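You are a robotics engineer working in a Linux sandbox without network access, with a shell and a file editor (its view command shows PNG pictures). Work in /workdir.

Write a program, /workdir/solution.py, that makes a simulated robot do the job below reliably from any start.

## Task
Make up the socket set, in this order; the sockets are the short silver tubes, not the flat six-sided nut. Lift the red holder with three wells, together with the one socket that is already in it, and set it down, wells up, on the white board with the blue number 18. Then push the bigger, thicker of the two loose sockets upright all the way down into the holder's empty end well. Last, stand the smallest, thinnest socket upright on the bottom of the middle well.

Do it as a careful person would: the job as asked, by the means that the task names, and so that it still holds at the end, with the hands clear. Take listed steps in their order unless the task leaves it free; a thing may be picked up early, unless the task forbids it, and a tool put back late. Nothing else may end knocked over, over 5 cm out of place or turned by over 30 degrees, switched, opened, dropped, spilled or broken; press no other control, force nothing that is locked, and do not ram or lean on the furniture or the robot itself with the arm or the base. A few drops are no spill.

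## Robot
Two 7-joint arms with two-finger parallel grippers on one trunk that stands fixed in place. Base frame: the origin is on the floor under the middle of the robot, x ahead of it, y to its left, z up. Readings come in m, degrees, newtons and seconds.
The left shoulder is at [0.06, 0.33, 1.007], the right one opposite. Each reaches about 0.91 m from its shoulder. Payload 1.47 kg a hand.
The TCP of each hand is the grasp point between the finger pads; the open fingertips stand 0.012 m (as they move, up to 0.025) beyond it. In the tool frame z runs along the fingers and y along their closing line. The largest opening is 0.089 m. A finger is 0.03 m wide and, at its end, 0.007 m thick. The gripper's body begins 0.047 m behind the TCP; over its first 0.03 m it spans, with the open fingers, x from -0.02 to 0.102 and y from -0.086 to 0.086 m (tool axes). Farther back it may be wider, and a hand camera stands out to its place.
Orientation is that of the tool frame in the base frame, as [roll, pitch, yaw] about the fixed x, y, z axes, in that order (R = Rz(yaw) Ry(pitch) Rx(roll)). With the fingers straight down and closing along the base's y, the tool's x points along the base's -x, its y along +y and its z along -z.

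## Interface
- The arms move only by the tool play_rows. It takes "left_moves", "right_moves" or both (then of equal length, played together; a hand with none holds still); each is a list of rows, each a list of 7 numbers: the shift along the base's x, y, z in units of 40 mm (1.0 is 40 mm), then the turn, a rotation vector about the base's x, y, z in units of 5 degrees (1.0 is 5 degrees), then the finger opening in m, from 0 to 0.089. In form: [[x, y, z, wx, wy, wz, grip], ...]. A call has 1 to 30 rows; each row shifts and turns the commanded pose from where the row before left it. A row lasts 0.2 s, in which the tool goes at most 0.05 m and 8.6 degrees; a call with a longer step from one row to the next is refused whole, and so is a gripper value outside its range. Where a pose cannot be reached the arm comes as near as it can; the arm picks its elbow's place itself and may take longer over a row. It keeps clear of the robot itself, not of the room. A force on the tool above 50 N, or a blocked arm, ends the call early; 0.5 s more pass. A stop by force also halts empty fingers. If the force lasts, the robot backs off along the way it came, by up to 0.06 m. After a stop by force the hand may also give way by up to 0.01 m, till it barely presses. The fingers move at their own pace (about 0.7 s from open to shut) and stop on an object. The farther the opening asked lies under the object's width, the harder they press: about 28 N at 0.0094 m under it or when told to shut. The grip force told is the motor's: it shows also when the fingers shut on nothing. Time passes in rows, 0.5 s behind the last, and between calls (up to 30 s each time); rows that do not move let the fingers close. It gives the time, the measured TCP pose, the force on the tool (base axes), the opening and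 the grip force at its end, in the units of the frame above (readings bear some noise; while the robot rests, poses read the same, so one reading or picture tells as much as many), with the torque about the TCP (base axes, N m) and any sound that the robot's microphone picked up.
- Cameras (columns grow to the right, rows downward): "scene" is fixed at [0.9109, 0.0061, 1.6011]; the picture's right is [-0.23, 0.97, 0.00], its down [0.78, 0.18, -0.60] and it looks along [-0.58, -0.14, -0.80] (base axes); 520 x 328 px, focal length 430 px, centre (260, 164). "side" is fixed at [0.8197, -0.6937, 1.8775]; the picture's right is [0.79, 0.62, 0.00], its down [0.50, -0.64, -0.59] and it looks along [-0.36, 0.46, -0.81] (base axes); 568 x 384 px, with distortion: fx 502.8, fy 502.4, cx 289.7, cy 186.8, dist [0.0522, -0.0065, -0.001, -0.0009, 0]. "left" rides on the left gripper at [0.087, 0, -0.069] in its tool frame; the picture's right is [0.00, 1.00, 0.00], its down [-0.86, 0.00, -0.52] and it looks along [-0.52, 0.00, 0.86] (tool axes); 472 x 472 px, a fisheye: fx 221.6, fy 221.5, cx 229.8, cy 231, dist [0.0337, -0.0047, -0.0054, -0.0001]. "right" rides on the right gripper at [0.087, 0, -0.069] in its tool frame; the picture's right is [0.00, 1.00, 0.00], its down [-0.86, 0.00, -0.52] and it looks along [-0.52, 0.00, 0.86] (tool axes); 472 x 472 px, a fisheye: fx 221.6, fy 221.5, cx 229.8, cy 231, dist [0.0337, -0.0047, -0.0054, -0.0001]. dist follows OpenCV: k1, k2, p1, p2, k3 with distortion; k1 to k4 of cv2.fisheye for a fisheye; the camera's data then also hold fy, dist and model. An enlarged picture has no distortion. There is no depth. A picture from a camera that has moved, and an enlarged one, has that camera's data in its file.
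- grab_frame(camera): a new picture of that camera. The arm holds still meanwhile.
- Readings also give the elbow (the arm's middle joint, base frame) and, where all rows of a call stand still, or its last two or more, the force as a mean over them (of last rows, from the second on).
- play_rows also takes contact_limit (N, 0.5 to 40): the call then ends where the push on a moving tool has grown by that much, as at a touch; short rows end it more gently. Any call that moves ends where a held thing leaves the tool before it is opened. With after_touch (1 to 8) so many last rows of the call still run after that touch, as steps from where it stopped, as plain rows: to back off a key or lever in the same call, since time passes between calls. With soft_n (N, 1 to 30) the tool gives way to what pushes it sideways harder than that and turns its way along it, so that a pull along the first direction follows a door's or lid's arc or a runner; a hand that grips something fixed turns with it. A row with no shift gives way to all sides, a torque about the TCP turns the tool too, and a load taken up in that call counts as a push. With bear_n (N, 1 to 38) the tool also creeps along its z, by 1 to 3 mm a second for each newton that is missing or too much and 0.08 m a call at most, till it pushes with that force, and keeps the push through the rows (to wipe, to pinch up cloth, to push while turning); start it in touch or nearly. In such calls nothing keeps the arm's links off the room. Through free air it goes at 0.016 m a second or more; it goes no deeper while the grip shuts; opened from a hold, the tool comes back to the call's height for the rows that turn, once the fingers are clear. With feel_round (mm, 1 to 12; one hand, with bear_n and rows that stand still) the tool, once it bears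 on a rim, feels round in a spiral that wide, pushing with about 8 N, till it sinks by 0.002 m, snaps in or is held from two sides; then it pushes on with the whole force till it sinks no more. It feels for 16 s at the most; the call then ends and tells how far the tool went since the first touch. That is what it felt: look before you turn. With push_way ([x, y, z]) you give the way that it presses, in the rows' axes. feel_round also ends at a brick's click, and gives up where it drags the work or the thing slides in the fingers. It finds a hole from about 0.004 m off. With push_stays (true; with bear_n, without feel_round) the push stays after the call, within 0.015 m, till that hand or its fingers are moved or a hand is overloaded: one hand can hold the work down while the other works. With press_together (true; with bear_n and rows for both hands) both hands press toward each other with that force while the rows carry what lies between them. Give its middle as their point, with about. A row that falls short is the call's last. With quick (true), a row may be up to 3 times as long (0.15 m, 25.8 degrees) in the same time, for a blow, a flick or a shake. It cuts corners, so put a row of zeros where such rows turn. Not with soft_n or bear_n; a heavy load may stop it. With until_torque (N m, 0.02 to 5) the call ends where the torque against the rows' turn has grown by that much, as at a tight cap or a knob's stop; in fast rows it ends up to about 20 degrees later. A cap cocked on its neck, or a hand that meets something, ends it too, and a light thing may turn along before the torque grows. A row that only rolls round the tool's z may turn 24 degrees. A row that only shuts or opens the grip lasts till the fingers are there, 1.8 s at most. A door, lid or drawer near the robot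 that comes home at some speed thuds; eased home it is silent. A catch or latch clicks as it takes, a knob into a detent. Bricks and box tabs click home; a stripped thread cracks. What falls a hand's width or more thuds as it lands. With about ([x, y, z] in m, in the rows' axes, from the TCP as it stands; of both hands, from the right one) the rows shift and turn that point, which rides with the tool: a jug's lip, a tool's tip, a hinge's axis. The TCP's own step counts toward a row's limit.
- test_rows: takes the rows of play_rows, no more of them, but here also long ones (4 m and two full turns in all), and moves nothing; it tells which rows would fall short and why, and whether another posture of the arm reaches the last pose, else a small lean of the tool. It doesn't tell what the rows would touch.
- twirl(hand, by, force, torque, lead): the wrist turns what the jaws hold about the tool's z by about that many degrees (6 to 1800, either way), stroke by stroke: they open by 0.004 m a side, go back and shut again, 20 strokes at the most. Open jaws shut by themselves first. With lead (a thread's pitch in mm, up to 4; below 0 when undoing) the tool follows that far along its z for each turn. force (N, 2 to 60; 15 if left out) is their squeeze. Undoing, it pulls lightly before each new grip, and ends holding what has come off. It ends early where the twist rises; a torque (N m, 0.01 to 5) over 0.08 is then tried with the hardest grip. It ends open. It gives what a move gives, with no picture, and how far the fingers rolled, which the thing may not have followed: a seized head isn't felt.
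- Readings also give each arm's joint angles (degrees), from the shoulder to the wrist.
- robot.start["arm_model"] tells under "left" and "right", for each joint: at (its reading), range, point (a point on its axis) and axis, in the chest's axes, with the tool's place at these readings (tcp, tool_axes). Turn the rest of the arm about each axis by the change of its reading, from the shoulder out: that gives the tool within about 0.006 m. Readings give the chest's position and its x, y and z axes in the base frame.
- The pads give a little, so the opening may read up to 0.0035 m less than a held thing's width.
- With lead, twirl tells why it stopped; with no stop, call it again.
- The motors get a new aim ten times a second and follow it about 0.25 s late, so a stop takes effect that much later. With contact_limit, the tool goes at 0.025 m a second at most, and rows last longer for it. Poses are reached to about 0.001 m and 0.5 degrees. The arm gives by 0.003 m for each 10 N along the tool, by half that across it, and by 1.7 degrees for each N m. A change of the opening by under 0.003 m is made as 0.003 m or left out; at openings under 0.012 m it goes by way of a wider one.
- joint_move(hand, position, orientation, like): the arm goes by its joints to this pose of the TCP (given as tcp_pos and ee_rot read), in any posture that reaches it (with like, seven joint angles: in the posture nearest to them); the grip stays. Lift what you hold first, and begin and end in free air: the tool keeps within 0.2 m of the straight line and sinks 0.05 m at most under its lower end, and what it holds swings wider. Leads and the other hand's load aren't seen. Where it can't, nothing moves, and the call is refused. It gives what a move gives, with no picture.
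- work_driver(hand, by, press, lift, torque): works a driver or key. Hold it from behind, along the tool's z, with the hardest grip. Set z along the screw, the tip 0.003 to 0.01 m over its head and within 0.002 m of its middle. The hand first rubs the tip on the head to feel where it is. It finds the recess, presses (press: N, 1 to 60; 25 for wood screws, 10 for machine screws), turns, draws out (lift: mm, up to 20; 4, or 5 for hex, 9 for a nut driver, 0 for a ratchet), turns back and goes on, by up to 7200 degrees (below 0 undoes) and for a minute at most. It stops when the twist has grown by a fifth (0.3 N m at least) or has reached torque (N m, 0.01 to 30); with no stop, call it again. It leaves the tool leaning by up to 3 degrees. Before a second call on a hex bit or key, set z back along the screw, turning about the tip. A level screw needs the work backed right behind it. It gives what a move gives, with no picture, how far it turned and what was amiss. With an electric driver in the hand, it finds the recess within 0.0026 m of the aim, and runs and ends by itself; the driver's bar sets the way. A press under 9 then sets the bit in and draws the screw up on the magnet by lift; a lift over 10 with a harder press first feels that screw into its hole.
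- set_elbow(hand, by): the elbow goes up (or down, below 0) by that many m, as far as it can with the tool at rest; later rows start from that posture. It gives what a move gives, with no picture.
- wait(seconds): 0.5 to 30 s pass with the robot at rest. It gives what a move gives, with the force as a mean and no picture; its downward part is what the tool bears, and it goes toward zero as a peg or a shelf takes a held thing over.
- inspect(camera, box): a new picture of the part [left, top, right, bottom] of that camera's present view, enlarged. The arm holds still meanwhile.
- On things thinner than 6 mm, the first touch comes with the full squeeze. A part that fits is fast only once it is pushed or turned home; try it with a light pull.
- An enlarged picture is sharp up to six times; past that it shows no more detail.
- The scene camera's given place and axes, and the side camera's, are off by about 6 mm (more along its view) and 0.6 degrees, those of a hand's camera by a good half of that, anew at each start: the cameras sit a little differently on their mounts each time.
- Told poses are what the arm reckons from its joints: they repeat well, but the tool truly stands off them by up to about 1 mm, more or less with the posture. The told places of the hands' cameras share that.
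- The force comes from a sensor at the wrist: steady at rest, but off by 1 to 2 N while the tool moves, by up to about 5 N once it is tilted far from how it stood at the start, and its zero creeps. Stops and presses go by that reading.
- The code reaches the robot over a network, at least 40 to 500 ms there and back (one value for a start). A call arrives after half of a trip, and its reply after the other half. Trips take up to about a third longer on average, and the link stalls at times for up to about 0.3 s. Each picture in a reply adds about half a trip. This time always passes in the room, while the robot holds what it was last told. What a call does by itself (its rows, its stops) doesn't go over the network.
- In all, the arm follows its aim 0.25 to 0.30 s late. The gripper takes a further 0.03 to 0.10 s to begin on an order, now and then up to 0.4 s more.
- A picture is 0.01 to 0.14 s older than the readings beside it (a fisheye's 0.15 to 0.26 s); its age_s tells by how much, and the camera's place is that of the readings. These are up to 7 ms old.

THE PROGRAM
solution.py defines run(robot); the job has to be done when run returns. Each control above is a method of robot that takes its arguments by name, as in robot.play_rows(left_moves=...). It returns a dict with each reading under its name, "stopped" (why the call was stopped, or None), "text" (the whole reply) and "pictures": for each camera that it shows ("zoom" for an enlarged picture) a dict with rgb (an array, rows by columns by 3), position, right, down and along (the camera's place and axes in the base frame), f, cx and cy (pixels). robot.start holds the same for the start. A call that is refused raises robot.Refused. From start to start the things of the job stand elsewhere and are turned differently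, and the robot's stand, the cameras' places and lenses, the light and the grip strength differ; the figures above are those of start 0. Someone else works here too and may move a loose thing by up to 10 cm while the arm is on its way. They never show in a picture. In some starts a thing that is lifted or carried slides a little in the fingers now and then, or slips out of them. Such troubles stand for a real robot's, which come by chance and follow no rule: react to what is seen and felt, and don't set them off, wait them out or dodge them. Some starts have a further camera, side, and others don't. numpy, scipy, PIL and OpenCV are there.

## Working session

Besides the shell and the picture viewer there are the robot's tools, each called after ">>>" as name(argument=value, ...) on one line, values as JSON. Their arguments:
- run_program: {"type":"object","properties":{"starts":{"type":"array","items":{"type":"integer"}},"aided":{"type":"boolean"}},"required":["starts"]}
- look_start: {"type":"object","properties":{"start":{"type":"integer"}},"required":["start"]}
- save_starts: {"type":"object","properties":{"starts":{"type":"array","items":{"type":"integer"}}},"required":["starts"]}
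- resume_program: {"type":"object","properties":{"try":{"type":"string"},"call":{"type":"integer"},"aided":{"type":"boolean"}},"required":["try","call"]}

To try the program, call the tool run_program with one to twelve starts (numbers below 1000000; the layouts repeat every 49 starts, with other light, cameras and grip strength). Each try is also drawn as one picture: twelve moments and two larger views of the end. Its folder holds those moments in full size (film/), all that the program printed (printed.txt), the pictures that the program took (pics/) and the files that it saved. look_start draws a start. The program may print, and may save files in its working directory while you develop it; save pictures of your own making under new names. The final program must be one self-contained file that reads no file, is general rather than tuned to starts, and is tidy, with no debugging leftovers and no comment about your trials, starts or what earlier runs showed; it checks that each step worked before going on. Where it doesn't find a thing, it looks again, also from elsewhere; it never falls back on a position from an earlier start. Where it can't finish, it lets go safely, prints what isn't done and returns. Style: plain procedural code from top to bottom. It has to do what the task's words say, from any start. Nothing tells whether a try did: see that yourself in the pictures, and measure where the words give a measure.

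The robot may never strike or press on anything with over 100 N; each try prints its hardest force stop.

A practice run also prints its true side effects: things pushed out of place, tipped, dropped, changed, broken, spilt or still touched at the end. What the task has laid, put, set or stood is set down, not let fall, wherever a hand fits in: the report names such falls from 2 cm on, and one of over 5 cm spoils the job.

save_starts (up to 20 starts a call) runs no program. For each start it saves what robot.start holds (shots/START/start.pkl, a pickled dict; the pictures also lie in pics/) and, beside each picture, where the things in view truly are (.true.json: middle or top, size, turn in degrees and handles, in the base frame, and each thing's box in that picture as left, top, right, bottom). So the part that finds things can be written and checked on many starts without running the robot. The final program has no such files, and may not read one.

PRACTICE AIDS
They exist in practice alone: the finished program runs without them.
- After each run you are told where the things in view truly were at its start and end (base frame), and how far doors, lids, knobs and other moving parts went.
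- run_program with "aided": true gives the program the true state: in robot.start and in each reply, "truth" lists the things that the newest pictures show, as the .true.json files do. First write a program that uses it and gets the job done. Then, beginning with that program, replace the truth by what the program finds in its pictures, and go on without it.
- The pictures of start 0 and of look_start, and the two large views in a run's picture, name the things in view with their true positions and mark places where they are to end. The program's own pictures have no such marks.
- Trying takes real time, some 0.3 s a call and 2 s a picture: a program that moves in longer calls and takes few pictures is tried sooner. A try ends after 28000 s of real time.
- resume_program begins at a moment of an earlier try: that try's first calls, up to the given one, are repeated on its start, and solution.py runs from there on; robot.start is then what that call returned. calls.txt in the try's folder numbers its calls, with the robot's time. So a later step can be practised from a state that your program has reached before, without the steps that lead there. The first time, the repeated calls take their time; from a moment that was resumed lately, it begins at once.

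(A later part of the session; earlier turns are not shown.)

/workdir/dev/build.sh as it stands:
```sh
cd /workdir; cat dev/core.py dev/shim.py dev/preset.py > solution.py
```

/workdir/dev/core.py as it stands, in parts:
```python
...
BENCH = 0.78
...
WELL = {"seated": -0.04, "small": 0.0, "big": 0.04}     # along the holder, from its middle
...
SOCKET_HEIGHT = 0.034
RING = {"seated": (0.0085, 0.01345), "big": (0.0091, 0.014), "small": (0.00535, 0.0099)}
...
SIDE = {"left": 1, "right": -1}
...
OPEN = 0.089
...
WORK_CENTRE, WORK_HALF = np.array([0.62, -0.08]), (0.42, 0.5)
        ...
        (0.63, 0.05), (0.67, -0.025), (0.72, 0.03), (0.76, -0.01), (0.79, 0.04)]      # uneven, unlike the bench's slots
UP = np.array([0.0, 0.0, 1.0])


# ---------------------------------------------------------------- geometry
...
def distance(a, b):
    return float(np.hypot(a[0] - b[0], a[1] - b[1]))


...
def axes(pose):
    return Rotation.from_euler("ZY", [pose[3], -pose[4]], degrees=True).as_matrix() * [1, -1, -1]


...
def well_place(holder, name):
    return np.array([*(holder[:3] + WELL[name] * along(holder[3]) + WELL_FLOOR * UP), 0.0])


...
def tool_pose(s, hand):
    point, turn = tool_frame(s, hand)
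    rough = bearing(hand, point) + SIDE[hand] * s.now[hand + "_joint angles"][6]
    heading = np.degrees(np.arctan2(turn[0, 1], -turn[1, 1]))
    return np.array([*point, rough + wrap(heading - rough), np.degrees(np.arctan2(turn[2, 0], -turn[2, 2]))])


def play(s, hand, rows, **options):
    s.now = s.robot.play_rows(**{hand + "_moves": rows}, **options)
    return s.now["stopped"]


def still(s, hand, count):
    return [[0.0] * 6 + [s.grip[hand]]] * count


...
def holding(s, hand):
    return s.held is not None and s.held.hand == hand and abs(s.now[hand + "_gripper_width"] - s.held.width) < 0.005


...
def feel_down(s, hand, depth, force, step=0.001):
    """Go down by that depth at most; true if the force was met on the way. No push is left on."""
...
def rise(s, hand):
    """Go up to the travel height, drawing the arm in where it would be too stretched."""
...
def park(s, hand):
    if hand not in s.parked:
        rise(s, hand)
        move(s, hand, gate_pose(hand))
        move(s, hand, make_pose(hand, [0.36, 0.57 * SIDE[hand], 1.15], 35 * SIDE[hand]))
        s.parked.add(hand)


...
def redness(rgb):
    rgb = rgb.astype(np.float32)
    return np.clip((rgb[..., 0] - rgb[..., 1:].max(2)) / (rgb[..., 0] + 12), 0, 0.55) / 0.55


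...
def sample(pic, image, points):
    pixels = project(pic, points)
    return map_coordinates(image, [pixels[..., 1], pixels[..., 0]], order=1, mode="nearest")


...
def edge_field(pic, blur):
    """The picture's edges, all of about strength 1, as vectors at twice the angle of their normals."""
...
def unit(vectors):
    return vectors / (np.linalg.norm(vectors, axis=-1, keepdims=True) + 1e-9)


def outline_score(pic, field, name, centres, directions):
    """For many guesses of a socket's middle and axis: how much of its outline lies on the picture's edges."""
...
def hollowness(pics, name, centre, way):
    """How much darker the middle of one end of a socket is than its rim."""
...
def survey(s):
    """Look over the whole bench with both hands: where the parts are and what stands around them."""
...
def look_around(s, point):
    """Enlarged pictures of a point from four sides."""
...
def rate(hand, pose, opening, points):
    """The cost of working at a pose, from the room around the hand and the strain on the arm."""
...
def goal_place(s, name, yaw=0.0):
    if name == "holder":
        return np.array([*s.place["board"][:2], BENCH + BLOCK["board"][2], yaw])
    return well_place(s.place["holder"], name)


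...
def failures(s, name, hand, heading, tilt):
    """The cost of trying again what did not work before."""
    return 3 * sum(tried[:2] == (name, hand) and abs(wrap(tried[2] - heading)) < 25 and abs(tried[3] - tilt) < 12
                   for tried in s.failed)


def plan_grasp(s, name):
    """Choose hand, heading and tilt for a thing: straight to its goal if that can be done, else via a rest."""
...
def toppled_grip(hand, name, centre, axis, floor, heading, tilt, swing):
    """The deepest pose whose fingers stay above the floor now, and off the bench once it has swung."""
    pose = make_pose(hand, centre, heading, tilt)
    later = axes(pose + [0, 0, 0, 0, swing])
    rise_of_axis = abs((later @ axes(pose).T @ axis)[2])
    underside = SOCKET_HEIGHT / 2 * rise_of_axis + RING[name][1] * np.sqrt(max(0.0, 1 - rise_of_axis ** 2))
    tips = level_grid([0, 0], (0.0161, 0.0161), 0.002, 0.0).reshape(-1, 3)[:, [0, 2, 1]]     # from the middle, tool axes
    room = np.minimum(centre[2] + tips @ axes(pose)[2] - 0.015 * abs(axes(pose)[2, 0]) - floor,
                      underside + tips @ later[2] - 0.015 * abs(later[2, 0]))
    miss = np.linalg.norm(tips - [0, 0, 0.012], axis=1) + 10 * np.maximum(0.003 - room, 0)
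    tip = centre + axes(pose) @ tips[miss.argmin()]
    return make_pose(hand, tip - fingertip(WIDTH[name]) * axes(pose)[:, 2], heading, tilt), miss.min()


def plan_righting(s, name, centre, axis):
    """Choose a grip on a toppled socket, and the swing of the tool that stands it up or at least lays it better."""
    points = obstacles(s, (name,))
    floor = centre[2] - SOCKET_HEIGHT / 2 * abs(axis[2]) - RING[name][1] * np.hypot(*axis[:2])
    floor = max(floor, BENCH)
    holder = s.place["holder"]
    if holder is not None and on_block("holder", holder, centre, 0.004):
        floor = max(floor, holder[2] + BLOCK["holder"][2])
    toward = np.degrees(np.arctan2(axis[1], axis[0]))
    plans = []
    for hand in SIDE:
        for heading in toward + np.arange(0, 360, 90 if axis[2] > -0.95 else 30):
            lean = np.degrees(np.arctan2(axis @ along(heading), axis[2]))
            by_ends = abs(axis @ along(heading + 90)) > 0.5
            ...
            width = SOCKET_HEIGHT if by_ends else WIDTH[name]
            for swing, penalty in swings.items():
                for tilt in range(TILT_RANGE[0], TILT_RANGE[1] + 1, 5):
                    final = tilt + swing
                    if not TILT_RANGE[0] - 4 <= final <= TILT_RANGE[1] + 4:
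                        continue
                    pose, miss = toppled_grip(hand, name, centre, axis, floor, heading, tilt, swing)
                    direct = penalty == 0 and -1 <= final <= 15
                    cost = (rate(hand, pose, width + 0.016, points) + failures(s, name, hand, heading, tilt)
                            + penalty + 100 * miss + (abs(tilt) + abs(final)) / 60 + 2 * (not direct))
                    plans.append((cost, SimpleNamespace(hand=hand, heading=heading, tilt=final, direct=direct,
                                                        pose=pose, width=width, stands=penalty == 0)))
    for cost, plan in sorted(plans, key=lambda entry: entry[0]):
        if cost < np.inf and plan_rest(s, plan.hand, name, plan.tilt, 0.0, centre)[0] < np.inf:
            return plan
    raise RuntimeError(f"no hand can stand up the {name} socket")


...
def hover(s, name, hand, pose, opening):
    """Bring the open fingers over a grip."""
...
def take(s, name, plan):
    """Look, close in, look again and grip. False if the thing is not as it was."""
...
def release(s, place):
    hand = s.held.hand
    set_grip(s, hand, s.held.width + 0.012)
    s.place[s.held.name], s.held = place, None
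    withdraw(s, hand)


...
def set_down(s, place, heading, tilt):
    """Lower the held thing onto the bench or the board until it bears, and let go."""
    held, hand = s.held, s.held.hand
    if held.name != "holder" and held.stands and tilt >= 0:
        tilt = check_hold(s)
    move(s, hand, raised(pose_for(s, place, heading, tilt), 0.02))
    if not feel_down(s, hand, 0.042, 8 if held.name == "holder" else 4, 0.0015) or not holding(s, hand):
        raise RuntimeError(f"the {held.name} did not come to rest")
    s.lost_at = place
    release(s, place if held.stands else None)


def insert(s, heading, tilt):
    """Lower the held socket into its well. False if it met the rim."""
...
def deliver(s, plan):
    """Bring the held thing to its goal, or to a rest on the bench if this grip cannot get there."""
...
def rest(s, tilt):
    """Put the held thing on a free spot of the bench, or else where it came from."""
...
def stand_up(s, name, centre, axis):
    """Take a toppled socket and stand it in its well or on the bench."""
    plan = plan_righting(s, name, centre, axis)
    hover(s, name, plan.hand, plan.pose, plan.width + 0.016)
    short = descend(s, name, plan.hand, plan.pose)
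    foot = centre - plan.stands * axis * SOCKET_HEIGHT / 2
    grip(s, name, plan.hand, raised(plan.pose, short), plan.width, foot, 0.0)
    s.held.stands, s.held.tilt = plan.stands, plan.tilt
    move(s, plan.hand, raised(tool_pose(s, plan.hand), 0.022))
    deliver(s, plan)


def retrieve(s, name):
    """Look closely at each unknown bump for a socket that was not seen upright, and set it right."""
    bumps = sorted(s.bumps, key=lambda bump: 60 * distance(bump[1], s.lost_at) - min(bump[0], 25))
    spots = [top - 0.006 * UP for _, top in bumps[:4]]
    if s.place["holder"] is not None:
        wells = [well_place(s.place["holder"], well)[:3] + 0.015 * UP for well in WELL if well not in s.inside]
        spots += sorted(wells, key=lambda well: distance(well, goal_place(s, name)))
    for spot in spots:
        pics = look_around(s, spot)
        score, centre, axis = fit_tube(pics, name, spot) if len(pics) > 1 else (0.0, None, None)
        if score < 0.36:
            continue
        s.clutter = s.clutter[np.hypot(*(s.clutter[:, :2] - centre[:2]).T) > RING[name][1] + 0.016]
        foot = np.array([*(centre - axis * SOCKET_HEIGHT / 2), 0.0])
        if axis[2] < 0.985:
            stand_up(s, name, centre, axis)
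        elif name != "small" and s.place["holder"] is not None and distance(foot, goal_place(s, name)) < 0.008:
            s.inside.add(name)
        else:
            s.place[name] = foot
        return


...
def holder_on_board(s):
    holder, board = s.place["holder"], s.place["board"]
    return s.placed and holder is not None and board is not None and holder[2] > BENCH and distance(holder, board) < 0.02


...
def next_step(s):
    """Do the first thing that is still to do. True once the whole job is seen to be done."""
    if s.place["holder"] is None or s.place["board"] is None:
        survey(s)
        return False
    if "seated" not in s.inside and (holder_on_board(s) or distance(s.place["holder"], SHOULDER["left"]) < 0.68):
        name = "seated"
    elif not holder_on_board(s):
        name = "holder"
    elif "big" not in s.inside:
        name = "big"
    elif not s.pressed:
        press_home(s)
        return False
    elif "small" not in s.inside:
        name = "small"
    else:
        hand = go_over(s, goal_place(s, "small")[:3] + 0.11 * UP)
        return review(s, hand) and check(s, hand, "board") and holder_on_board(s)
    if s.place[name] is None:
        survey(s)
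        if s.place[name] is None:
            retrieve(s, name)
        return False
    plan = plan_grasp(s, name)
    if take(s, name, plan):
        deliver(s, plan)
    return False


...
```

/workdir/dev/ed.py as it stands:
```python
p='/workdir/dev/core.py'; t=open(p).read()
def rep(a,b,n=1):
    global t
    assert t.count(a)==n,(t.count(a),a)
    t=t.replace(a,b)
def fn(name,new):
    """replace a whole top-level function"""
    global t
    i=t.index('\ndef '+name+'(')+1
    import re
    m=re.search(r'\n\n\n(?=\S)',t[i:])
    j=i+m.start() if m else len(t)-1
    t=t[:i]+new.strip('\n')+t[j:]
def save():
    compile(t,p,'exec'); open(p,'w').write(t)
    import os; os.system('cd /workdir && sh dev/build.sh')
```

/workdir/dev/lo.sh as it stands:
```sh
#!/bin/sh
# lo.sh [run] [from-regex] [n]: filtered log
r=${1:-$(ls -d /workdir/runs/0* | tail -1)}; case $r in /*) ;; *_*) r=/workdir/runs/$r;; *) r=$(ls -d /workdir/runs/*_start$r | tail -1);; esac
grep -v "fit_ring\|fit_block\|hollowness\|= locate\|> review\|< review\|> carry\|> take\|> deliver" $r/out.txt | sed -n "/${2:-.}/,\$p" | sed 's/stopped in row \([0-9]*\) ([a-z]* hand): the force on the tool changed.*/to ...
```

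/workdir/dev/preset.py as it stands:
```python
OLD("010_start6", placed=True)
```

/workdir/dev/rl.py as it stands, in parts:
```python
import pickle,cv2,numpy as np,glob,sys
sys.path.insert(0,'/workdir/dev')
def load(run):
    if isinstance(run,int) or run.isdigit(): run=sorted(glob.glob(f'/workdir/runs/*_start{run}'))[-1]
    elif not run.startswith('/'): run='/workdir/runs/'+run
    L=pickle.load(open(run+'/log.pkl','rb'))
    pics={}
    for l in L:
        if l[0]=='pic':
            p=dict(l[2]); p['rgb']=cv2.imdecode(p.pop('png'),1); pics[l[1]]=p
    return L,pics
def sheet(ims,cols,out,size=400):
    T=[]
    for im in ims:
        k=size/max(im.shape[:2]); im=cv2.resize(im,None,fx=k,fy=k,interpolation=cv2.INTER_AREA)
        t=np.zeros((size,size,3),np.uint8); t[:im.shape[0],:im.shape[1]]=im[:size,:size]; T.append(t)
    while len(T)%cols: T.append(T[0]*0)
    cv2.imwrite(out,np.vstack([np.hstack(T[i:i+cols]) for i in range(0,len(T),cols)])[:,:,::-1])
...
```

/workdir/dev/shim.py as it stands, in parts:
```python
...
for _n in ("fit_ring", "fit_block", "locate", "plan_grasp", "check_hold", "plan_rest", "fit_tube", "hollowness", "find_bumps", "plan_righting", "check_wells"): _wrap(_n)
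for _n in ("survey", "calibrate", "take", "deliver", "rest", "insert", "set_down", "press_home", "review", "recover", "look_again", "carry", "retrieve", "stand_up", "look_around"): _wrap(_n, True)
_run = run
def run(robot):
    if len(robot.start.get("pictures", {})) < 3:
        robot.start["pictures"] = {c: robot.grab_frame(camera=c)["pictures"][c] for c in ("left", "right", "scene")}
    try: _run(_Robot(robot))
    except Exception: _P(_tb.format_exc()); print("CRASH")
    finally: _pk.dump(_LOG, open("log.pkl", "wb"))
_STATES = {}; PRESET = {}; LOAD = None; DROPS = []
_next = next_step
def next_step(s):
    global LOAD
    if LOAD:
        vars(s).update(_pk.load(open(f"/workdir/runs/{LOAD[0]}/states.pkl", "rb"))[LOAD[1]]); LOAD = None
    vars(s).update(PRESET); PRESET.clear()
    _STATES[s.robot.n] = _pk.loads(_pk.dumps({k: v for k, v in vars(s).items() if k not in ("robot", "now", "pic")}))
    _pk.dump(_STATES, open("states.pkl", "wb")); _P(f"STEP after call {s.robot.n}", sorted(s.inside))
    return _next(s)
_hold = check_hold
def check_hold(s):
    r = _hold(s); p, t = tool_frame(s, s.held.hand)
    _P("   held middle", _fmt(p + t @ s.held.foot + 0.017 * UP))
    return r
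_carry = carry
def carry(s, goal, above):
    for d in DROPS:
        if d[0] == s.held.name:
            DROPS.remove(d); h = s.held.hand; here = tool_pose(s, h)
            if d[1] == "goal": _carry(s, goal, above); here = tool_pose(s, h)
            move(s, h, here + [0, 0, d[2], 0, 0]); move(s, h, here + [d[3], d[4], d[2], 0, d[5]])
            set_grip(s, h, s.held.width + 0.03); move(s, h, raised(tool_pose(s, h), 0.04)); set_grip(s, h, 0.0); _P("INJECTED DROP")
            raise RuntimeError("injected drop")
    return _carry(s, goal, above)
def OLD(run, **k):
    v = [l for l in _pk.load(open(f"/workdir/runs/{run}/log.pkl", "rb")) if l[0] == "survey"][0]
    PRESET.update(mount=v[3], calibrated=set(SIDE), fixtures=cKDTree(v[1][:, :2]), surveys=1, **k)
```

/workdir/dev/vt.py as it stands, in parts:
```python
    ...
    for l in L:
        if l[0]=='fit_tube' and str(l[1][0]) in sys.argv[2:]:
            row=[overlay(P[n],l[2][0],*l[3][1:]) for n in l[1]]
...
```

View /workdir/dev/m1.png

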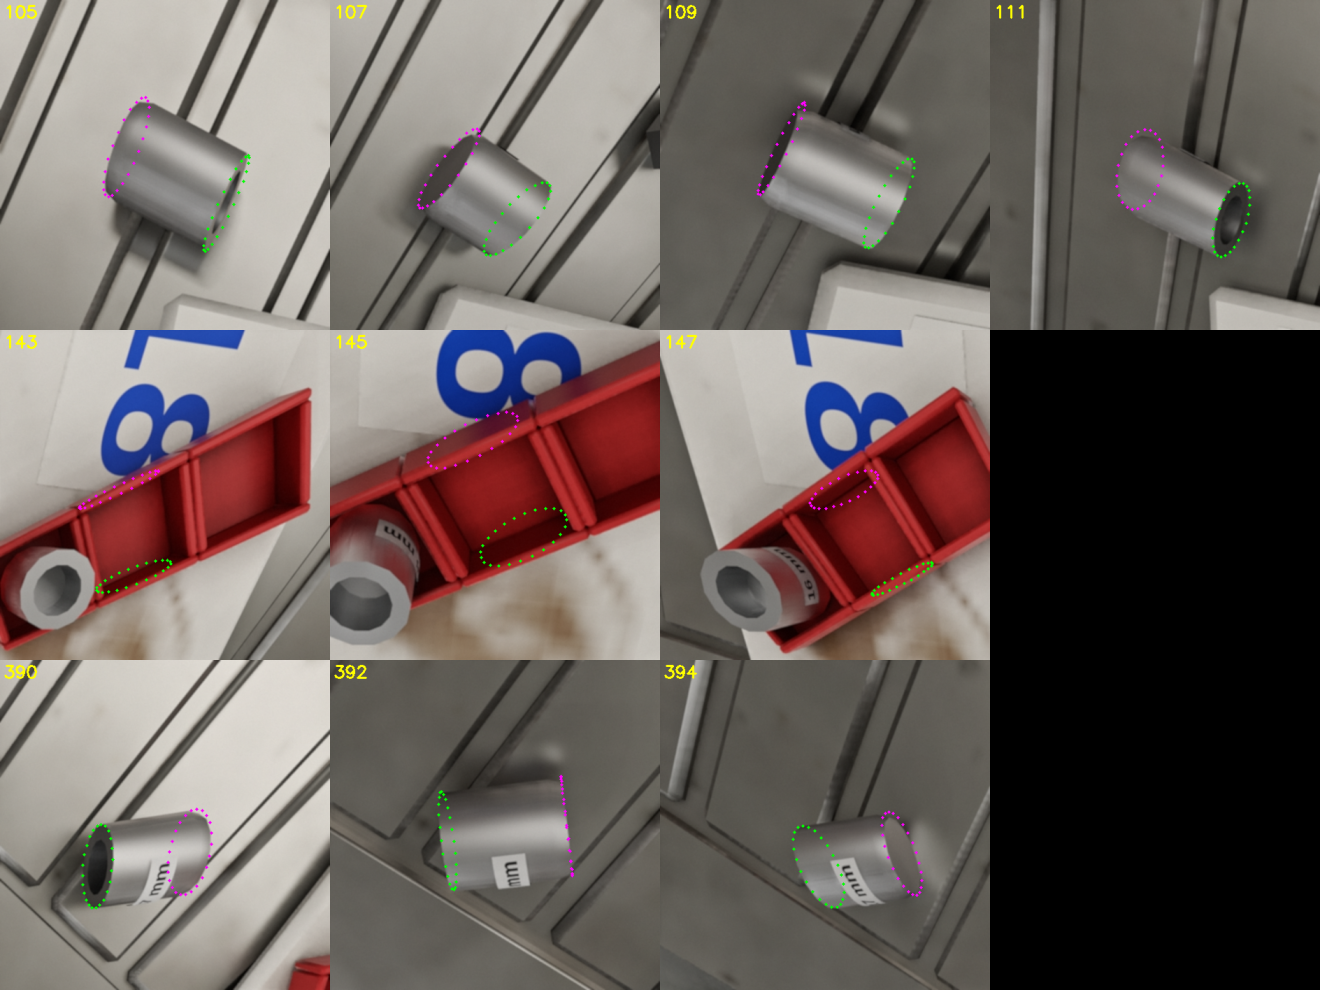

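```bash
cd /workdir/dev; cat > e1.py <<'E'
from ed import *
fn('fit_tube','''
def half_height(name, rise):
    """From a socket's middle down to its lowest point, given the upward part of its axis."""
    return SOCKET_HEIGHT / 2 * abs(rise) + RING[name][1] * np.sqrt(np.maximum(0.0, 1 - rise ** 2))


def fit_tube(pics, name, near):
    """Fit a socket in any attitude to several close pictures: score, middle and axis toward the open end."""
    rng = np.random.default_rng(0)
    centres = near + rng.uniform(-1, 1, (9000, 3)) * [0.014, 0.014, 0.008]
    directions = unit(rng.normal(size=centres.shape) * np.tile([[1, 1, 1], [1, 1, 0]], (4500, 1)))
    reds = [cv2.GaussianBlur(redness(pic["rgb"]), (0, 0), 12) for pic in pics]
    for blur, keep in ((0.003, 150), (0.0024, 100), (0.0018, 60), (0.0013, 30), (0.001, 15), (0.0007, 5), (0.0007, 1)):
        scores = -30 * np.maximum(0.0, BENCH - 0.003 - centres[:, 2] + half_height(name, directions[:, 2]))
        for pic, red in zip(pics, reds):
            field = edge_field(pic, blur * pic["f"] / np.linalg.norm(near - pic["position"]))
            scores += (outline_score(pic, field, name, centres, directions)
                       - 0.6 * np.maximum(0.0, sample(pic, red, centres) - 0.4)) / len(pics)
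        best = np.argsort(-scores)[:keep]
        centre, axis = centres[best[0]], directions[best[0]]
        jitter = rng.normal(size=(2, 3000, 3)) * blur * (np.arange(3000) >= keep)[:, None]
        centres = np.resize(centres[best], (3000, 3)) + 0.7 * jitter[0]
        directions = unit(np.resize(directions[best], (3000, 3)) + 50 * jitter[1])
    return scores.max(), centre, max((axis, -axis), key=lambda way: hollowness(pics, name, centre, way))
''')
rep('''    rise_of_axis = abs((later @ axes(pose).T @ axis)[2])
    underside = SOCKET_HEIGHT / 2 * rise_of_axis + RING[name][1] * np.sqrt(max(0.0, 1 - rise_of_axis ** 2))
''','''    underside = half_height(name, (later @ axes(pose).T @ axis)[2])
''')
rep('''    floor = centre[2] - SOCKET_HEIGHT / 2 * abs(axis[2]) - RING[name][1] * np.hypot(*axis[:2])
    floor = max(floor, BENCH)
''','''    floor = max(centre[2] - half_height(name, axis[2]), BENCH)
''')
save()
E
python e1.py
cat > t10.py <<'E'
import rl,sys,numpy as np,core
np.set_printoptions(precision=3,suppress=True)
for run in sys.argv[1:]:
    L,P=rl.load(run)
    for l in L:
        if l[0]=='fit_tube':
            pics=[P[n] for n in l[1]]; r=core.fit_tube(pics,*l[2])
            print(l[1][0],f"{l[3][0]:.2f}>{r[0]:.2f}",r[1],r[2].round(2),*(f"{core.hollowness(pics,l[2][0],r[1],k*r[2]):.2f}" for k in(1,-1)))
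E
python t10.py 014_start6
```

```text
105 0.35>0.35 [ 0.608 -0.07   0.792] [-0.04 -1.    0.04] 0.15 0.07
116 0.19>0.17 [0.799 0.063 0.797] [1.   0.01 0.01] 0.10 0.07
125 0.26>0.24 [ 0.46  -0.197  0.792] [-0.54 -0.84 -0.05] 0.10 0.06
131 0.22>0.19 [ 0.507 -0.227  0.795] [ 0.64 -0.73 -0.25] 0.10 0.04
137 0.35>0.13 [ 0.552 -0.183  0.797] [ 0.28 -0.92 -0.29] 0.10 0.05
143 0.38>0.15 [ 0.487 -0.15   0.813] [ 0.71 -0.68 -0.15] 0.12 0.10
210 0.34>0.32 [ 0.607 -0.07   0.791] [-0.01 -1.    0.01] 0.12 0.07
218 0.16>0.16 [ 0.517 -0.138  0.799] [ 0.7  -0.72 -0.05] 0.12 0.05
224 0.28>0.20 [ 0.507 -0.226  0.796] [ 0.65 -0.72 -0.24] 0.10 0.05
230 0.22>0.15 [ 0.558 -0.18   0.801] [-0.66  0.75  0.06] 0.07 0.06
236 0.39>0.14 [ 0.555 -0.181  0.801] [-0.7   0.71  0.06] 0.21 0.07
303 0.37>0.37 [ 0.608 -0.07   0.792] [-0.04 -1.    0.02] 0.13 0.07
390 0.34>0.33 [ 0.46  -0.034  0.792] [-0.69  0.72 -0.  ] 0.27 0.07
396 0.17>0.13 [ 0.496 -0.12   0.794] [-0.88 -0.48  0.07] 0.10 0.06
402 0.21>0.21 [ 0.464 -0.197  0.801] [-0.75 -0.53 -0.4 ] 0.10 0.06
408 0.18>0.16 [ 0.556 -0.179  0.799] [-0.62  0.77  0.17] 0.10 0.07
414 0.35>0.16 [ 0.55  -0.177  0.801] [-0.61  0.72  0.32] 0.23 0.10
420 0.33>0.18 [ 0.478 -0.144  0.817] [-0.73  0.65  0.24] 0.34 0.15
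478 0.34>0.34 [ 0.46  -0.035  0.792] [-0.68  0.73 -0.  ] 0.28 0.07
484 0.17>0.13 [ 0.496 -0.12   0.794] [-0.88 -0.46  0.12] 0.10 0.06
490 0.27>0.25 [ 0.46  -0.197  0.792] [-0.53 -0.85 -0.06] 0.10 0.06
496 0.39>0.18 [ 0.507 -0.228  0.8  ] [ 0.72 -0.55 -0.42] 0.10 0.04
563 0.32>0.32 [ 0.459 -0.034  0.792] [-0.69  0.72  0.04] 0.25 0.06
569 0.27>0.21 [ 0.452 -0.183  0.798] [ 0.75 -0.54 -0.37] 0.10 0.06
575 0.16>0.19 [ 0.528 -0.151  0.8  ] [ 0.71 -0.7  -0.03] 0.11 0.06
581 0.18>0.18 [ 0.507 -0.227  0.795] [ 0.63 -0.73 -0.25] 0.10 0.04
587 0.37>0.17 [ 0.56  -0.18   0.806] [-0.7   0.71 -0.02] 0.07 0.06
```

```bash
cd /workdir/dev; cat > e1.py <<'E'
from ed import *
rep("if score < 0.36:","if score < 0.275:")
save()
E
python e1.py
grep -v "fit_ring\|fit_block" ../runs/010_start8/out.txt | grep -n "left the tool\|truth ('socket', 0.018" | cut -c1-160 | head -5; sed -n '128,134p' ../runs/010_start8/calls.txt | tr '\n' ';'
echo 'OLD("010_start8", placed=True, pressed=True, inside={"seated","big"}, holder_yaw=0.0)' > preset.py; sh build.sh; grep "truth ('socket holder" ../runs/010_start8/out.txt | tail -1
```

```text
5:  23.6      truth ('socket', 0.018) ([0.595, 0.158, 0.797], -98.0, 0)
60: 283.3    #128 right None [0.4677, -0.2625, 0.8942] F [0.1, -0.1, -0.1] w 0.0 stopped in row 21 (right hand): the held thing left the tool; the commanded pos
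63: 299.8      truth ('socket', 0.018) ([0.463, -0.244, 0.801], -102.0, 90)
128 283.3 s play_rows;129 284.8 s play_rows;130 286.3 s play_rows;131 288.6 s play_rows;132 292.1 s play_rows;133 295.6 s play_rows;134 296.9 s play_rows; 267.6      truth ('socket holder', 0.04) ([0.469, -0.288, 0.8], 90.0, 0)
```

>>> resume_program(try="010_start8", call=131, aided=true)

```text
start 8: the program ran to its end; ended at 1116 s after 449 calls; force stops 0; side effects: none; picture: runs/015_start8/film.png
truly, at the start (base frame, m): socket holder middle [0.446, 0.26, 0.788], turned 88.0 degrees; number board middle [0.461, -0.291, 0.786], turned -39.0 degrees; socket middle [0.391, 0.117, 0.797], turned 76.0 degrees; near socket well top [0.486, 0.258, 0.783], turned 88.0 degrees; socket middle [0.595, 0.158, 0.797], turned -98.0 degrees; middle socket well top [0.446, 0.26, 0.783], turned 88.0 degrees; socket middle [0.406, 0.261, 0.8], turned 88.0 degrees; nut middle [0.61, -0.08, 0.786], turned -90.0 degrees; crane pump lever middle [0.59, 0.463, 0.635], turned to -0.0 degrees (shut 0.0, open 40.0); new spark plug middle [0.71, -0.025, 0.829], turned -90.0 degrees; torch battery middle [0.69, -0.16, 0.81], turned -90.0 degrees; bolt middle [0.637, -0.258, 0.787], turned 160.0 degrees; old spark plug middle [0.71, 0.065, 0.829], turned -90.0 degrees; torch battery middle [0.69, -0.22, 0.81], turned -90.0 degrees
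truly, at the end (base frame, m): socket holder middle [0.469, -0.288, 0.8], turned 91.0 degrees; number board middle [0.461, -0.291, 0.786], turned -39.0 degrees; socket middle [0.509, -0.288, 0.812], turned 27.0 degrees; near socket well top [0.509, -0.288, 0.795], turned 91.0 degrees; socket middle [0.47, -0.288, 0.812], turned -164.0 degrees; middle socket well top [0.469, -0.288, 0.795], turned 91.0 degrees; socket middle [0.429, -0.289, 0.812], turned 90.0 degrees; bolt middle [0.637, -0.303, 0.787], turned 160.0 degrees; bolt middle [0.637, -0.258, 0.787], turned 160.0 degrees; torch battery middle [0.69, -0.22, 0.81], turned -90.0 degrees; torch battery middle [0.69, -0.16, 0.81], turned -90.0 degrees; nut middle [0.61, -0.08, 0.786], turned -90.0 degrees; dry ball bearing middle [0.65, -0.47, 0.787], turned -90.0 degrees; battery tester test button middle [0.817, -0.24, 0.811], slid to -0.0 (shut 0.0, open 0.005); new spark plug middle [0.71, -0.025, 0.829], turned -90.0 degrees; cylinder head middle [0.71, 0.02, 0.799], turned -90.0 degrees
truly, parts that move: crane pump lever turns from 0 (shut) to 40 (open) degrees: -0 at the start, -0 to -0 on the way, -0 at the end; battery tester contact arm turns from 0 (shut) to 100 (open) degrees: 100 at the start, 100 to 100 on the way, 100 at the end; battery tester test button slides from 0 (shut) to 5 (open) mm: -0 at the start, -0 to -0 on the way, -0 at the end; crane boom slides from 0 (shut) to 90 (open) mm: -0 at the start, -0 to -0 on the way, -0 at the end; bearing packer lid turns from 0 (shut) to 100 (open) degrees: -0 at the start, -0 to -0 on the way, -0 at the end
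Trouble: the fingers met something beside the small
Trouble: stopped in row 6 (left hand): the held thing left the tool; the comman
Trouble: stopped in row 11 (right hand): the held thing left the tool; the comm
The socket set is made up.
```

```bash
cd /workdir; dev/lo.sh
```

```text
 0.0 STEP after call 0 ['big', 'seated']
 0.0 > survey()
 300.3 truth ('socket holder', 0.04) ([0.469, -0.288, 0.8], 90.0, 0)
 300.3 truth ('number board', 0.2) ([0.461, -0.291, 0.786], -39.0, 0)
 300.3 truth ('socket', 0.026) ([0.509, -0.287, 0.812], 27.0, 0)
 300.3 truth ('socket', 0.018) ([0.463, -0.244, 0.801], -102.0, 90)
 300.3 truth ('socket', 0.025) ([0.429, -0.288, 0.812], 90.0, 0)
 353.9 = find_bumps(<(115625, 3)>) -> ((42, [0.4644 -0.2429 0.8080]), (24.5, [0.4517 -0.3188 0.8045]), (14, [0.3996 -0.2821 0.8080]), (13.5, [0.4985 -0.3244 0.7975]), (9, [0.8747 -0.1289 0.7975])) 
 353.9 places {'board': '[0.4620 -0.2880 0.7800 140.0]', 'holder': '[0.4700 -0.2840 0.7920 0.0000]', 'big': 'None', 'small': 'None', 'seated': 'None'}
 353.9 STEP after call 51 ['big', 'seated']
 353.9 > survey()
 446.4 = find_bumps(<(119397, 3)>) -> ((41.5, [0.4605 -0.2423 0.8080]), (29.5, [0.9403 -0.1720 0.8150]), (18, [0.8853 -0.1350 0.7975]), (16, [0.4954 -0.3380 0.7975]), (15.5, [0.3972 -0.2798 0.8080])) 
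 446.4 places {'board': '[0.4620 -0.2880 0.7800 140.0]', 'holder': '[0.4700 -0.2840 0.7920 0.0000]', 'big': 'None', 'small': 'None', 'seated': 'None'}
 446.4 > retrieve(small)
 446.4 > look_around([0.4605 -0.2423 0.8020])
 475.8 < look_around -> pics 
 475.8 = fit_tube(pics, small, [0.4605 -0.2423 0.8020]) -> (0.3582, [0.4624 -0.2440 0.7994], [-0.7633 -0.6457 -0.0232]) [1.1s]
 475.8 > stand_up(small, [0.4624 -0.2440 0.7994], [-0.7633 -0.6457 -0.0232])
 475.8 = plan_rest(right, small, -1.331, 0, [0.4624 -0.2440 0.7994]) -> (0.3133, 17.35, [0.5400 -0.1800 0.7800 17.4]) 
 475.8 = plan_righting(small, [0.4624 -0.2440 0.7994], [-0.7633 -0.6457 -0.0232]) -> (right, 40.23, -1.331, False, [0.4623 -0.2441 0.8185 40.2 0.0000]) 
 486.1 #113 right 4 [0.4623, -0.2444, 0.8324] F [-0.1, 0.4, 0.7] w 0.0352 touch
 486.1 > recover()
 489.5 STEP after call 115 ['big', 'seated']
 489.5 > survey()
 503.5 truth ('socket holder', 0.04) ([0.469, -0.287, 0.8], 90.0, 0)
 503.5 truth ('socket', 0.018) ([0.463, -0.244, 0.801], -137.0, 90)
 557.6 = find_bumps(<(109410, 3)>) -> ((43, [0.4604 -0.2431 0.8045]), (19.5, [0.4485 -0.3144 0.8080]), (16.5, [0.4927 -0.3223 0.7975]), (15.5, [0.5316 -0.3185 0.7975]), (10.5, [0.3975 -0.2778 0.8045])
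 557.6 places {'board': '[0.4620 -0.2880 0.7800 140.0]', 'holder': '[0.4700 -0.2840 0.7920 0.0000]', 'big': 'None', 'small': 'None', 'seated': 'None'}
 557.6 > retrieve(small)
 557.6 > look_around([0.4604 -0.2431 0.7985])
 589.3 < look_around -> pics 
 589.3 = fit_tube(pics, small, [0.4604 -0.2431 0.7985]) -> (0.3435, [0.4622 -0.2433 0.7984], [-0.7563 -0.6542 0.0072]) 
 589.3 > stand_up(small, [0.4622 -0.2433 0.7984], [-0.7563 -0.6542 0.0072])
 589.3 = plan_rest(right, small, -19.59, 0, [0.4622 -0.2433 0.7984]) -> (0.3425, 20.28, [0.5200 -0.1600 0.7800 20.3]) 
 589.3 = plan_righting(small, [0.4622 -0.2433 0.7984], [-0.7563 -0.6542 0.0072]) -> (right, 40.86, -19.59, False, [0.4681 -0.2382 0.8202 40.9 -20.0]) 
 600.6 #177 right 4 [0.469, -0.2375, 0.8269] F [-0.6, 0.7, 0.6] w 0.0348 touch
 605.2 > rest(-19.59)
 605.2 = plan_rest(right, small, -19.59, 0, [0.4681 -0.2388 0.8498 41.0 -20.1]) -> (0.3214, 20.28, [0.5200 -0.1600 0.7800 20.3]) 
 610.1 > set_down([0.5200 -0.1600 0.7899 20.3], 20.28, -19.59)
 615.9 #184 right 4 [0.5273, -0.1572, 0.8168] F [-0.3, 0.2, -0.6] w 0.0184 touch
 620.5 STEP after call 187 ['big', 'seated']
 620.5 > survey()
 635.9 truth ('socket holder', 0.04) ([0.469, -0.288, 0.8], 91.0, 0)
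 635.9 truth ('socket', 0.026) ([0.509, -0.288, 0.812], 27.0, 0)
 635.9 truth ('socket', 0.018) ([0.521, -0.16, 0.789], -160.0, 90)
 635.9 truth ('socket', 0.025) ([0.429, -0.289, 0.812], 90.0, 0)
 689.6 = find_bumps(<(118642, 3)>) -> ((42, [0.5192 -0.1554 0.7975]), (20, [0.4513 -0.3178 0.8080]), (15.5, [0.3998 -0.2825 0.8080]), (14.5, [0.5279 -0.3180 0.7975])) 
 689.6 places {'board': '[0.4620 -0.2880 0.7800 140.0]', 'holder': '[0.4700 -0.2840 0.7920 0.0000]', 'big': 'None', 'small': 'None', 'seated': 'None'}
 689.6 > retrieve(small)
 689.6 > look_around([0.5192 -0.1554 0.7915])
 719.9 < look_around -> pics 
 719.9 = fit_tube(pics, small, [0.5192 -0.1554 0.7915]) -> (0.3036, [0.5189 -0.1577 0.7886], [-0.9396 -0.3357 0.0671]) 
 719.9 > stand_up(small, [0.5189 -0.1577 0.7886], [-0.9396 -0.3357 0.0671])
 719.9 = plan_rest(left, small, 61.15, 0, [0.5189 -0.1577 0.7886]) -> (0.1962, -44.34, [0.5000 -0.1000 0.7800 -44.3]) 
 719.9 = plan_righting(small, [0.5189 -0.1577 0.7886], [-0.9396 -0.3357 0.0671]) -> (left, -160.3, 61.15, False, [0.5082 -0.1615 0.8132 -160.3 -25.0]) 
 747.6 #254 left 4 [0.509, -0.1617, 0.8137] F [-0.2, 0.3, 0.4] w 0.0348 
 752.2 > rest(61.15)
 752.2 = plan_rest(left, small, 61.15, 0, [0.5078 -0.1610 0.8356 -160.1 -25.3]) -> (0.1985, -44.34, [0.5000 -0.1000 0.7800 -44.3]) 
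 754.2 #258 left None [0.5053, -0.1568, 0.8462] F [-0.3, 0.0, 0.3] w 0.0 stopped in row 6 (left hand): the held thing left the tool; the commanded pose is now the 
 754.2 > recover()
 757.3 STEP after call 260 ['big', 'seated']
 757.3 > survey()
 768.7 truth ('socket', 0.018) ([0.512, -0.168, 0.789], 105.0, 90)
 822.1 = find_bumps(<(117207, 3)>) -> ((45, [0.5079 -0.1657 0.7975]), (18, [0.4544 -0.3162 0.8080]), (12.5, [0.4947 -0.3338 0.7975]), (12, [0.3929 -0.2713 0.8010]), (12, [0.8867 -0.1328 0.7975])) 
 822.1 places {'board': '[0.4620 -0.2880 0.7800 140.0]', 'holder': '[0.4700 -0.2840 0.7920 0.0000]', 'big': 'None', 'small': 'None', 'seated': 'None'}
 822.1 > retrieve(small)
 822.1 > look_around([0.5079 -0.1657 0.7915])
 854.4 < look_around -> pics 
 854.4 = fit_tube(pics, small, [0.5079 -0.1657 0.7915]) -> (0.3009, [0.5115 -0.1684 0.7896], [-0.9653 -0.2576 0.0439]) 
 854.4 > stand_up(small, [0.5115 -0.1684 0.7896], [-0.9653 -0.2576 0.0439])
```

```bash
cd /workdir; dev/lo.sh 015_start8 "^ *854.4 > stand_up" 60 | grep -v "find_bumps\|places\|plan_rest"; cd dev; python vt.py 015_start8 $(python - <<'E'
import rl
L,p=rl.load('015_start8')
print(*[l[1][0] for l in L if l[0]=='fit_tube'][:3])
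E
)
```

```text
(no output)
```

View /workdir/dev/m1.png

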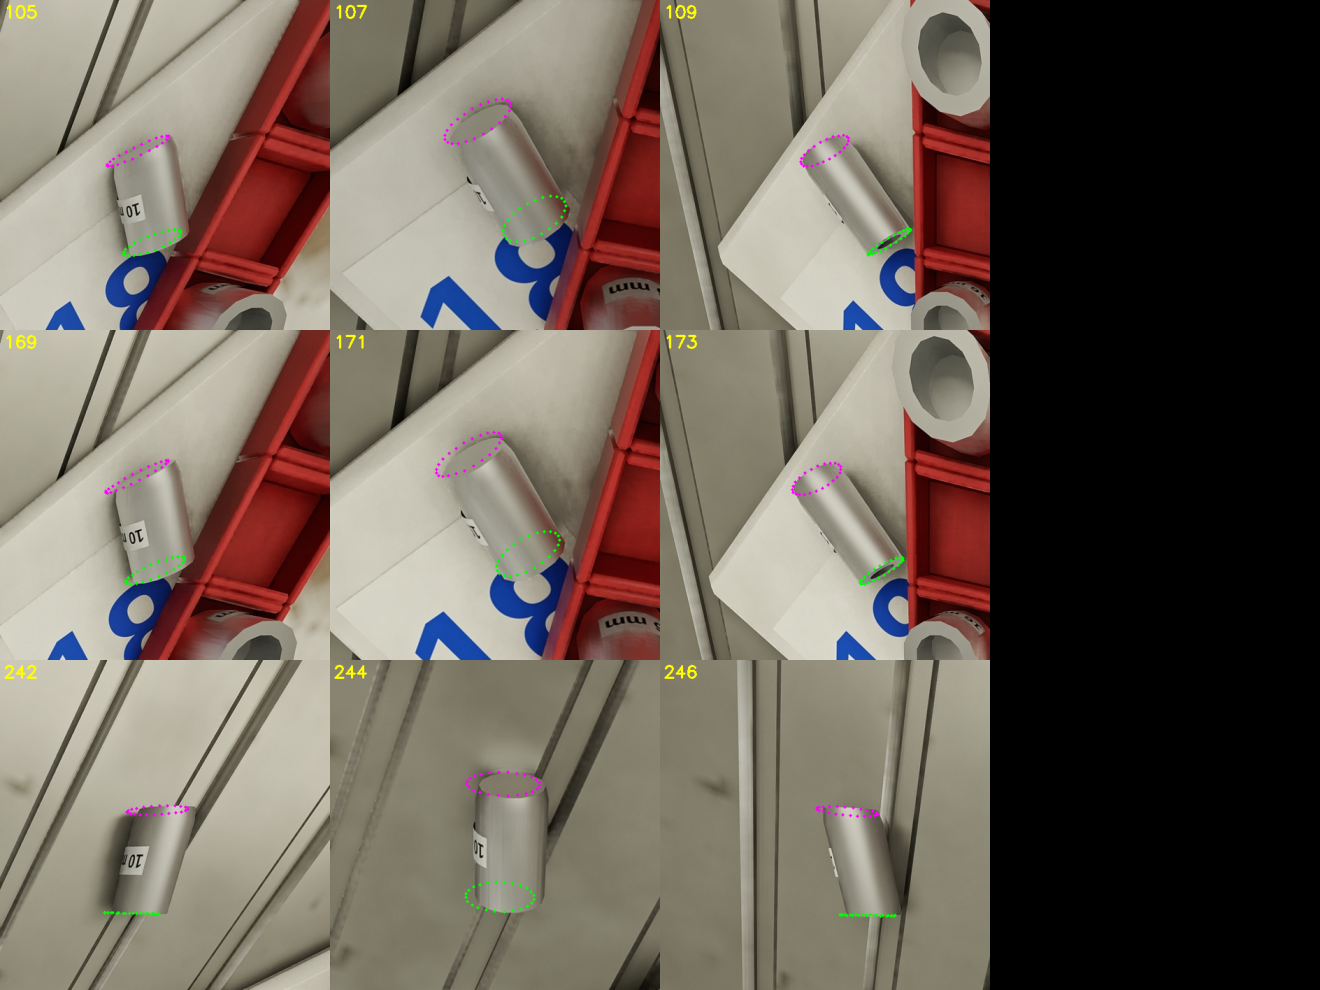

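```bash
cd /workdir; dev/lo.sh 015_start8 . 200 | awk '$1>854.5' | grep -v "find_bumps\|places\|plan_rest\|look_around"
```

```text
 882.1 #324 left 4 [0.5015, -0.171, 0.8121] F [-0.4, -0.1, -0.3] w 0.0348 
 886.9 > rest(62.48)
 899.2 > set_down([0.5000 -0.1000 0.7800 -44.3], -44.34, 62.48)
 899.2 truth ('socket', 0.018) ([0.5, -0.1, 0.821], -89.0, 2)
 899.2 = check_hold() -> 62.48 
 899.2 held middle [0.5001 -0.0999 0.8217]
 904.9 #333 left 4 [0.4845, -0.085, 0.8095] F [0.7, -0.4, 0.7] w 0.0184 touch
 909.3 STEP after call 336 ['big', 'seated']
 909.3 = plan_grasp(small) -> (right, 10, 0, True) 
 929.0 truth ('socket', 0.018) ([0.5, -0.1, 0.797], -89.0, 0)
 936.1 #345 right 4 [0.499, -0.1002, 0.8214] F [-0.3, 0.2, -0.2] w 0.0372 
 939.5 < take -> True 
 942.4 #349 right None [0.4773, -0.2403, 0.8829] F [-0.2, 0.1, -0.2] w 0.0 stopped in row 11 (right hand): the held thing left the tool; the commanded pose is now th 
 942.4 > recover()
 945.4 STEP after call 351 ['big', 'seated']
 945.4 > survey()
 959.2 truth ('socket', 0.018) ([0.512, -0.214, 0.789], -89.0, 90)
1013.4 > retrieve(small)
1045.4 = fit_tube(pics, small, [0.5115 -0.2096 0.7915]) -> (0.3474, [0.5112 -0.2135 0.7888], [0.9996 0.0249 -0.0119]) 
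1045.4 > stand_up(small, [0.5112 -0.2135 0.7888], [0.9996 0.0249 -0.0119])
1045.4 = plan_righting(small, [0.5112 -0.2135 0.7888], [0.9996 0.0249 -0.0119]) -> (right, 1.426, 60, False, [0.5246 -0.2132 0.8123 1.4259 -30.0]) 
1056.8 #413 right 4 [0.5249, -0.2125, 0.8114] F [-0.6, 0.3, -0.6] w 0.0348 
1061.5 > rest(60)
1068.7 > set_down([0.5200 -0.1600 0.7800 -9.7], -9.717, 60)
1068.7 truth ('socket', 0.018) ([0.519, -0.161, 0.822], -145.0, 1)
1068.7 = check_hold() -> 60 
1068.7 held middle [0.5198 -0.1595 0.8225]
1074.3 #421 right 4 [0.4976, -0.1564, 0.811] F [-0.1, -0.4, 0.4] w 0.0184 touch
1078.8 STEP after call 424 ['big', 'seated']
1078.8 = plan_grasp(small) -> (right, 10, 0, True) 
1086.7 truth ('socket', 0.018) ([0.52, -0.161, 0.797], -145.0, 0)
1092.5 #430 right 4 [0.5197, -0.1604, 0.821] F [-0.4, -0.1, 0.0] w 0.0372 
1096.0 < take -> True 
1101.0 truth ('socket', 0.018) ([0.471, -0.284, 0.844], -165.0, 0)
1101.0 = check_hold() -> 0 
1101.0 held middle [0.4701 -0.2839 0.8435]
1101.0 > insert(0.6924, 0)
1108.1 #439 right 4 [0.4695, -0.2872, 0.8377] F [-0.1, 0.2, 0.0] w 0.0196 touch
1112.6 < insert -> True 
1112.6 STEP after call 442 ['big', 'seated', 'small']
1114.2 truth ('socket', 0.018) ([0.47, -0.288, 0.812], -164.0, 0)
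1114.2 = check_wells() -> True 
```

```bash
cd /workdir/dev; cat > e1.py <<'E'
from ed import *
fn('retrieve','''
def examine(s, name, spot):
    """Look closely at a spot for a socket in any attitude, and set it right. False if it is not there."""
    pics = look_around(s, spot)
    score, centre, axis = fit_tube(pics, name, spot) if len(pics) > 1 else (0.0, None, None)
    if score < 0.275:
        return False
    s.clutter = s.clutter[np.hypot(*(s.clutter[:, :2] - centre[:2]).T) > RING[name][1] + 0.016]
    foot = np.array([*(centre - axis * SOCKET_HEIGHT / 2), 0.0])
    if axis[2] < 0.985:
        stand_up(s, name, centre, axis)
    elif name != "small" and s.place["holder"] is not None and distance(foot, goal_place(s, name)) < 0.008:
        s.inside.add(name)
    else:
        s.place[name] = foot
    return True


def retrieve(s, name):
    """Find a socket: where it was last seen lying, else by a survey, else among the bumps and in the wells."""
    spot = s.lying.pop(name, None)
    if spot is not None and examine(s, name, spot):
        return
    survey(s)
    if s.place[name] is None:
        bumps = sorted(s.bumps, key=lambda bump: 60 * distance(bump[1], s.lost_at) - min(bump[0], 35))
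        spots = [top - 0.006 * UP for _, top in bumps[:4]]
        if s.place["holder"] is not None:
            wells = [well_place(s.place["holder"], well)[:3] + 0.015 * UP for well in WELL if well not in s.inside]
            spots += sorted(wells, key=lambda well: distance(well, goal_place(s, name)))
        any(examine(s, name, spot) for spot in spots)
''')
rep('''    if s.place[name] is None:
        survey(s)
        if s.place[name] is None:
            retrieve(s, name)
        return False
    plan = plan_grasp(s, name)
    if take(s, name, plan):
        deliver(s, plan)
    return False
''','''    if s.place[name] is None:
        retrieve(s, name)
    else:
        plan = plan_grasp(s, name)
        if take(s, name, plan):
            deliver(s, plan)
    return False
''')
rep('''    hover(s, name, plan.hand, plan.pose, plan.width + 0.016)
''','''    s.lying[name] = centre
    hover(s, name, plan.hand, plan.pose, plan.width + plan.play)
''')
rep('''    s.held.stands, s.held.tilt = plan.stands, plan.tilt
''','''    del s.lying[name]
    s.held.stands, s.held.tilt = plan.stands, plan.tilt
''')
rep('''    s.lost_at = place
    release(s, place if held.stands else None)
''','''    s.lost_at = place
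    if not held.stands:
        s.lying[held.name] = place[:3]
    release(s, place if held.stands else None)
''')
rep('''                    cost = (rate(hand, pose, width + 0.016, points) + failures(s, name, hand, heading, tilt)
                            + penalty + 100 * miss + (abs(tilt) + abs(final)) / 60 + 2 * (not direct))
                    plans.append((cost, SimpleNamespace(hand=hand, heading=heading, tilt=final, direct=direct,
                                                        pose=pose, width=width, stands=penalty == 0)))
''','''                    cost, play = min((rate(hand, pose, width + gap, points) + 0.03 / gap, gap) for gap in (0.009, 0.016))
                    cost += (failures(s, name, hand, heading, tilt) + penalty + 100 * miss
                             + (abs(tilt) + abs(final)) / 60 + 2 * (not direct))
                    plans.append((cost, SimpleNamespace(hand=hand, heading=heading, tilt=final, direct=direct,
                                                        pose=pose, width=width, slack=play, stands=penalty == 0)))
'''.replace("cost, play","cost, slack").replace("slack=play","slack=slack"))
rep("plan.width + plan.play","plan.width + plan.slack")
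fn('recover','''
def let_go(s):
    """Lower what is still held until it bears, open the fingers and get the hand clear."""
    if holding(s, s.hand):
        any(feel_down(s, s.hand, 0.04, 4, 0.002) for _ in range(4))
        s.lost_at = tool_pose(s, s.hand)
        release(s, None)
    rise(s, s.hand)


def recover(s, upsets):
    """After a mishap: put down what is still held, note where a thing was lost, and get the hand clear."""
    play(s, s.hand, still(s, s.hand, 4))
    if s.held is not None:
        s.lost_at = tool_pose(s, s.hand)
        if s.held.name == "holder":
            s.holder_yaw = s.lost_at[3] + s.held.skew
        if not holding(s, s.hand):
            s.held = None
        elif upsets < 3:
            rest(s, s.held.tilt)
    let_go(s)
''')
fn('run','''
def run(robot):
    names = ("board", "holder", "big", "small", "seated")
    s = SimpleNamespace(
        robot=robot, now=robot.start, hand="left", parked=set(), grip=dict.fromkeys(SIDE, OPEN), held=None,
        mount={hand: np.zeros(6) for hand in SIDE}, calibrated=set(), surveys=0, pic=None,
        place=dict.fromkeys(names), duds={name: [] for name in names}, lost_at=WORK_CENTRE, holder_yaw=0.0,
        clutter=None, fixtures=None, bench=None, bumps=[], lying={}, failed=[],
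        inside={"seated"}, placed=False, pressed=False)
    done, upsets = False, 0
    for _ in range(MOST_STEPS):
        try:
            if upsets:
                recover(s, upsets)
            upsets = 0
            done = next_step(s)
        except (RuntimeError, robot.Refused) as trouble:
            print("Trouble:", str(trouble).split(";")[0])
            upsets += 1
        if done or s.surveys > MOST_SURVEYS:
            break
    try:
        let_go(s)
        park(s, s.hand)
    except (RuntimeError, robot.Refused) as trouble:
        print("The hand could not be parked:", trouble)
    steps = {"setting the holder with its socket on the board": holder_on_board(s) and "seated" in s.inside,
             "pushing the big socket down in the end well": s.pressed,
             "standing the small socket in the middle well": "small" in s.inside,
             "the last check": done}
    left = [step for step, finished in steps.items() if not finished]
    print("Not done: " + "; ".join(left) if left else "The socket set is made up.")
''')
rep('''UP = np.array([0.0, 0.0, 1.0])
''','''UP = np.array([0.0, 0.0, 1.0])
MOST_STEPS, MOST_SURVEYS = 70, 14
''')
save()
E
python e1.py; sed -i 's/"look_around"): _wrap/"look_around", "examine", "let_go"): _wrap/' shim.py
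grep -v "fit_ring\|fit_block" ../runs/010_start3/out.txt | grep  "left the tool\|truth ('socket', 0.025\|truth ('socket holder" | cut -c1-130 | head -5; sed -n '80,88p' ../runs/010_start3/calls.txt | tr '\n' ';'
```

```text
  24.8      truth ('socket holder', 0.04) ([0.443, 0.144, 0.788], 26.0, 0)
  24.8      truth ('socket', 0.025) ([0.425, 0.18, 0.8], 26.0, 0)
 216.1    #83 left None [0.4396, 0.1512, 0.8545] F [0.3, 0.4, -0.4] w 0.0139 stopped in row 5 (left hand): the held thing left the
 225.8      truth ('socket holder', 0.04) ([0.45, 0.141, 0.788], 29.0, 0)
 225.8      truth ('socket', 0.025) ([0.424, 0.178, 0.803], 76.0, 57)
80 210.3 s inspect;81 212.2 s play_rows;82 214.1 s play_rows;83 216.1 s play_rows;84 217.8 s play_rows;85 219.8 s play_rows;86 221.9 s play_rows;87 225.8 s play_rows;88 226.2 s grab_frame;
```

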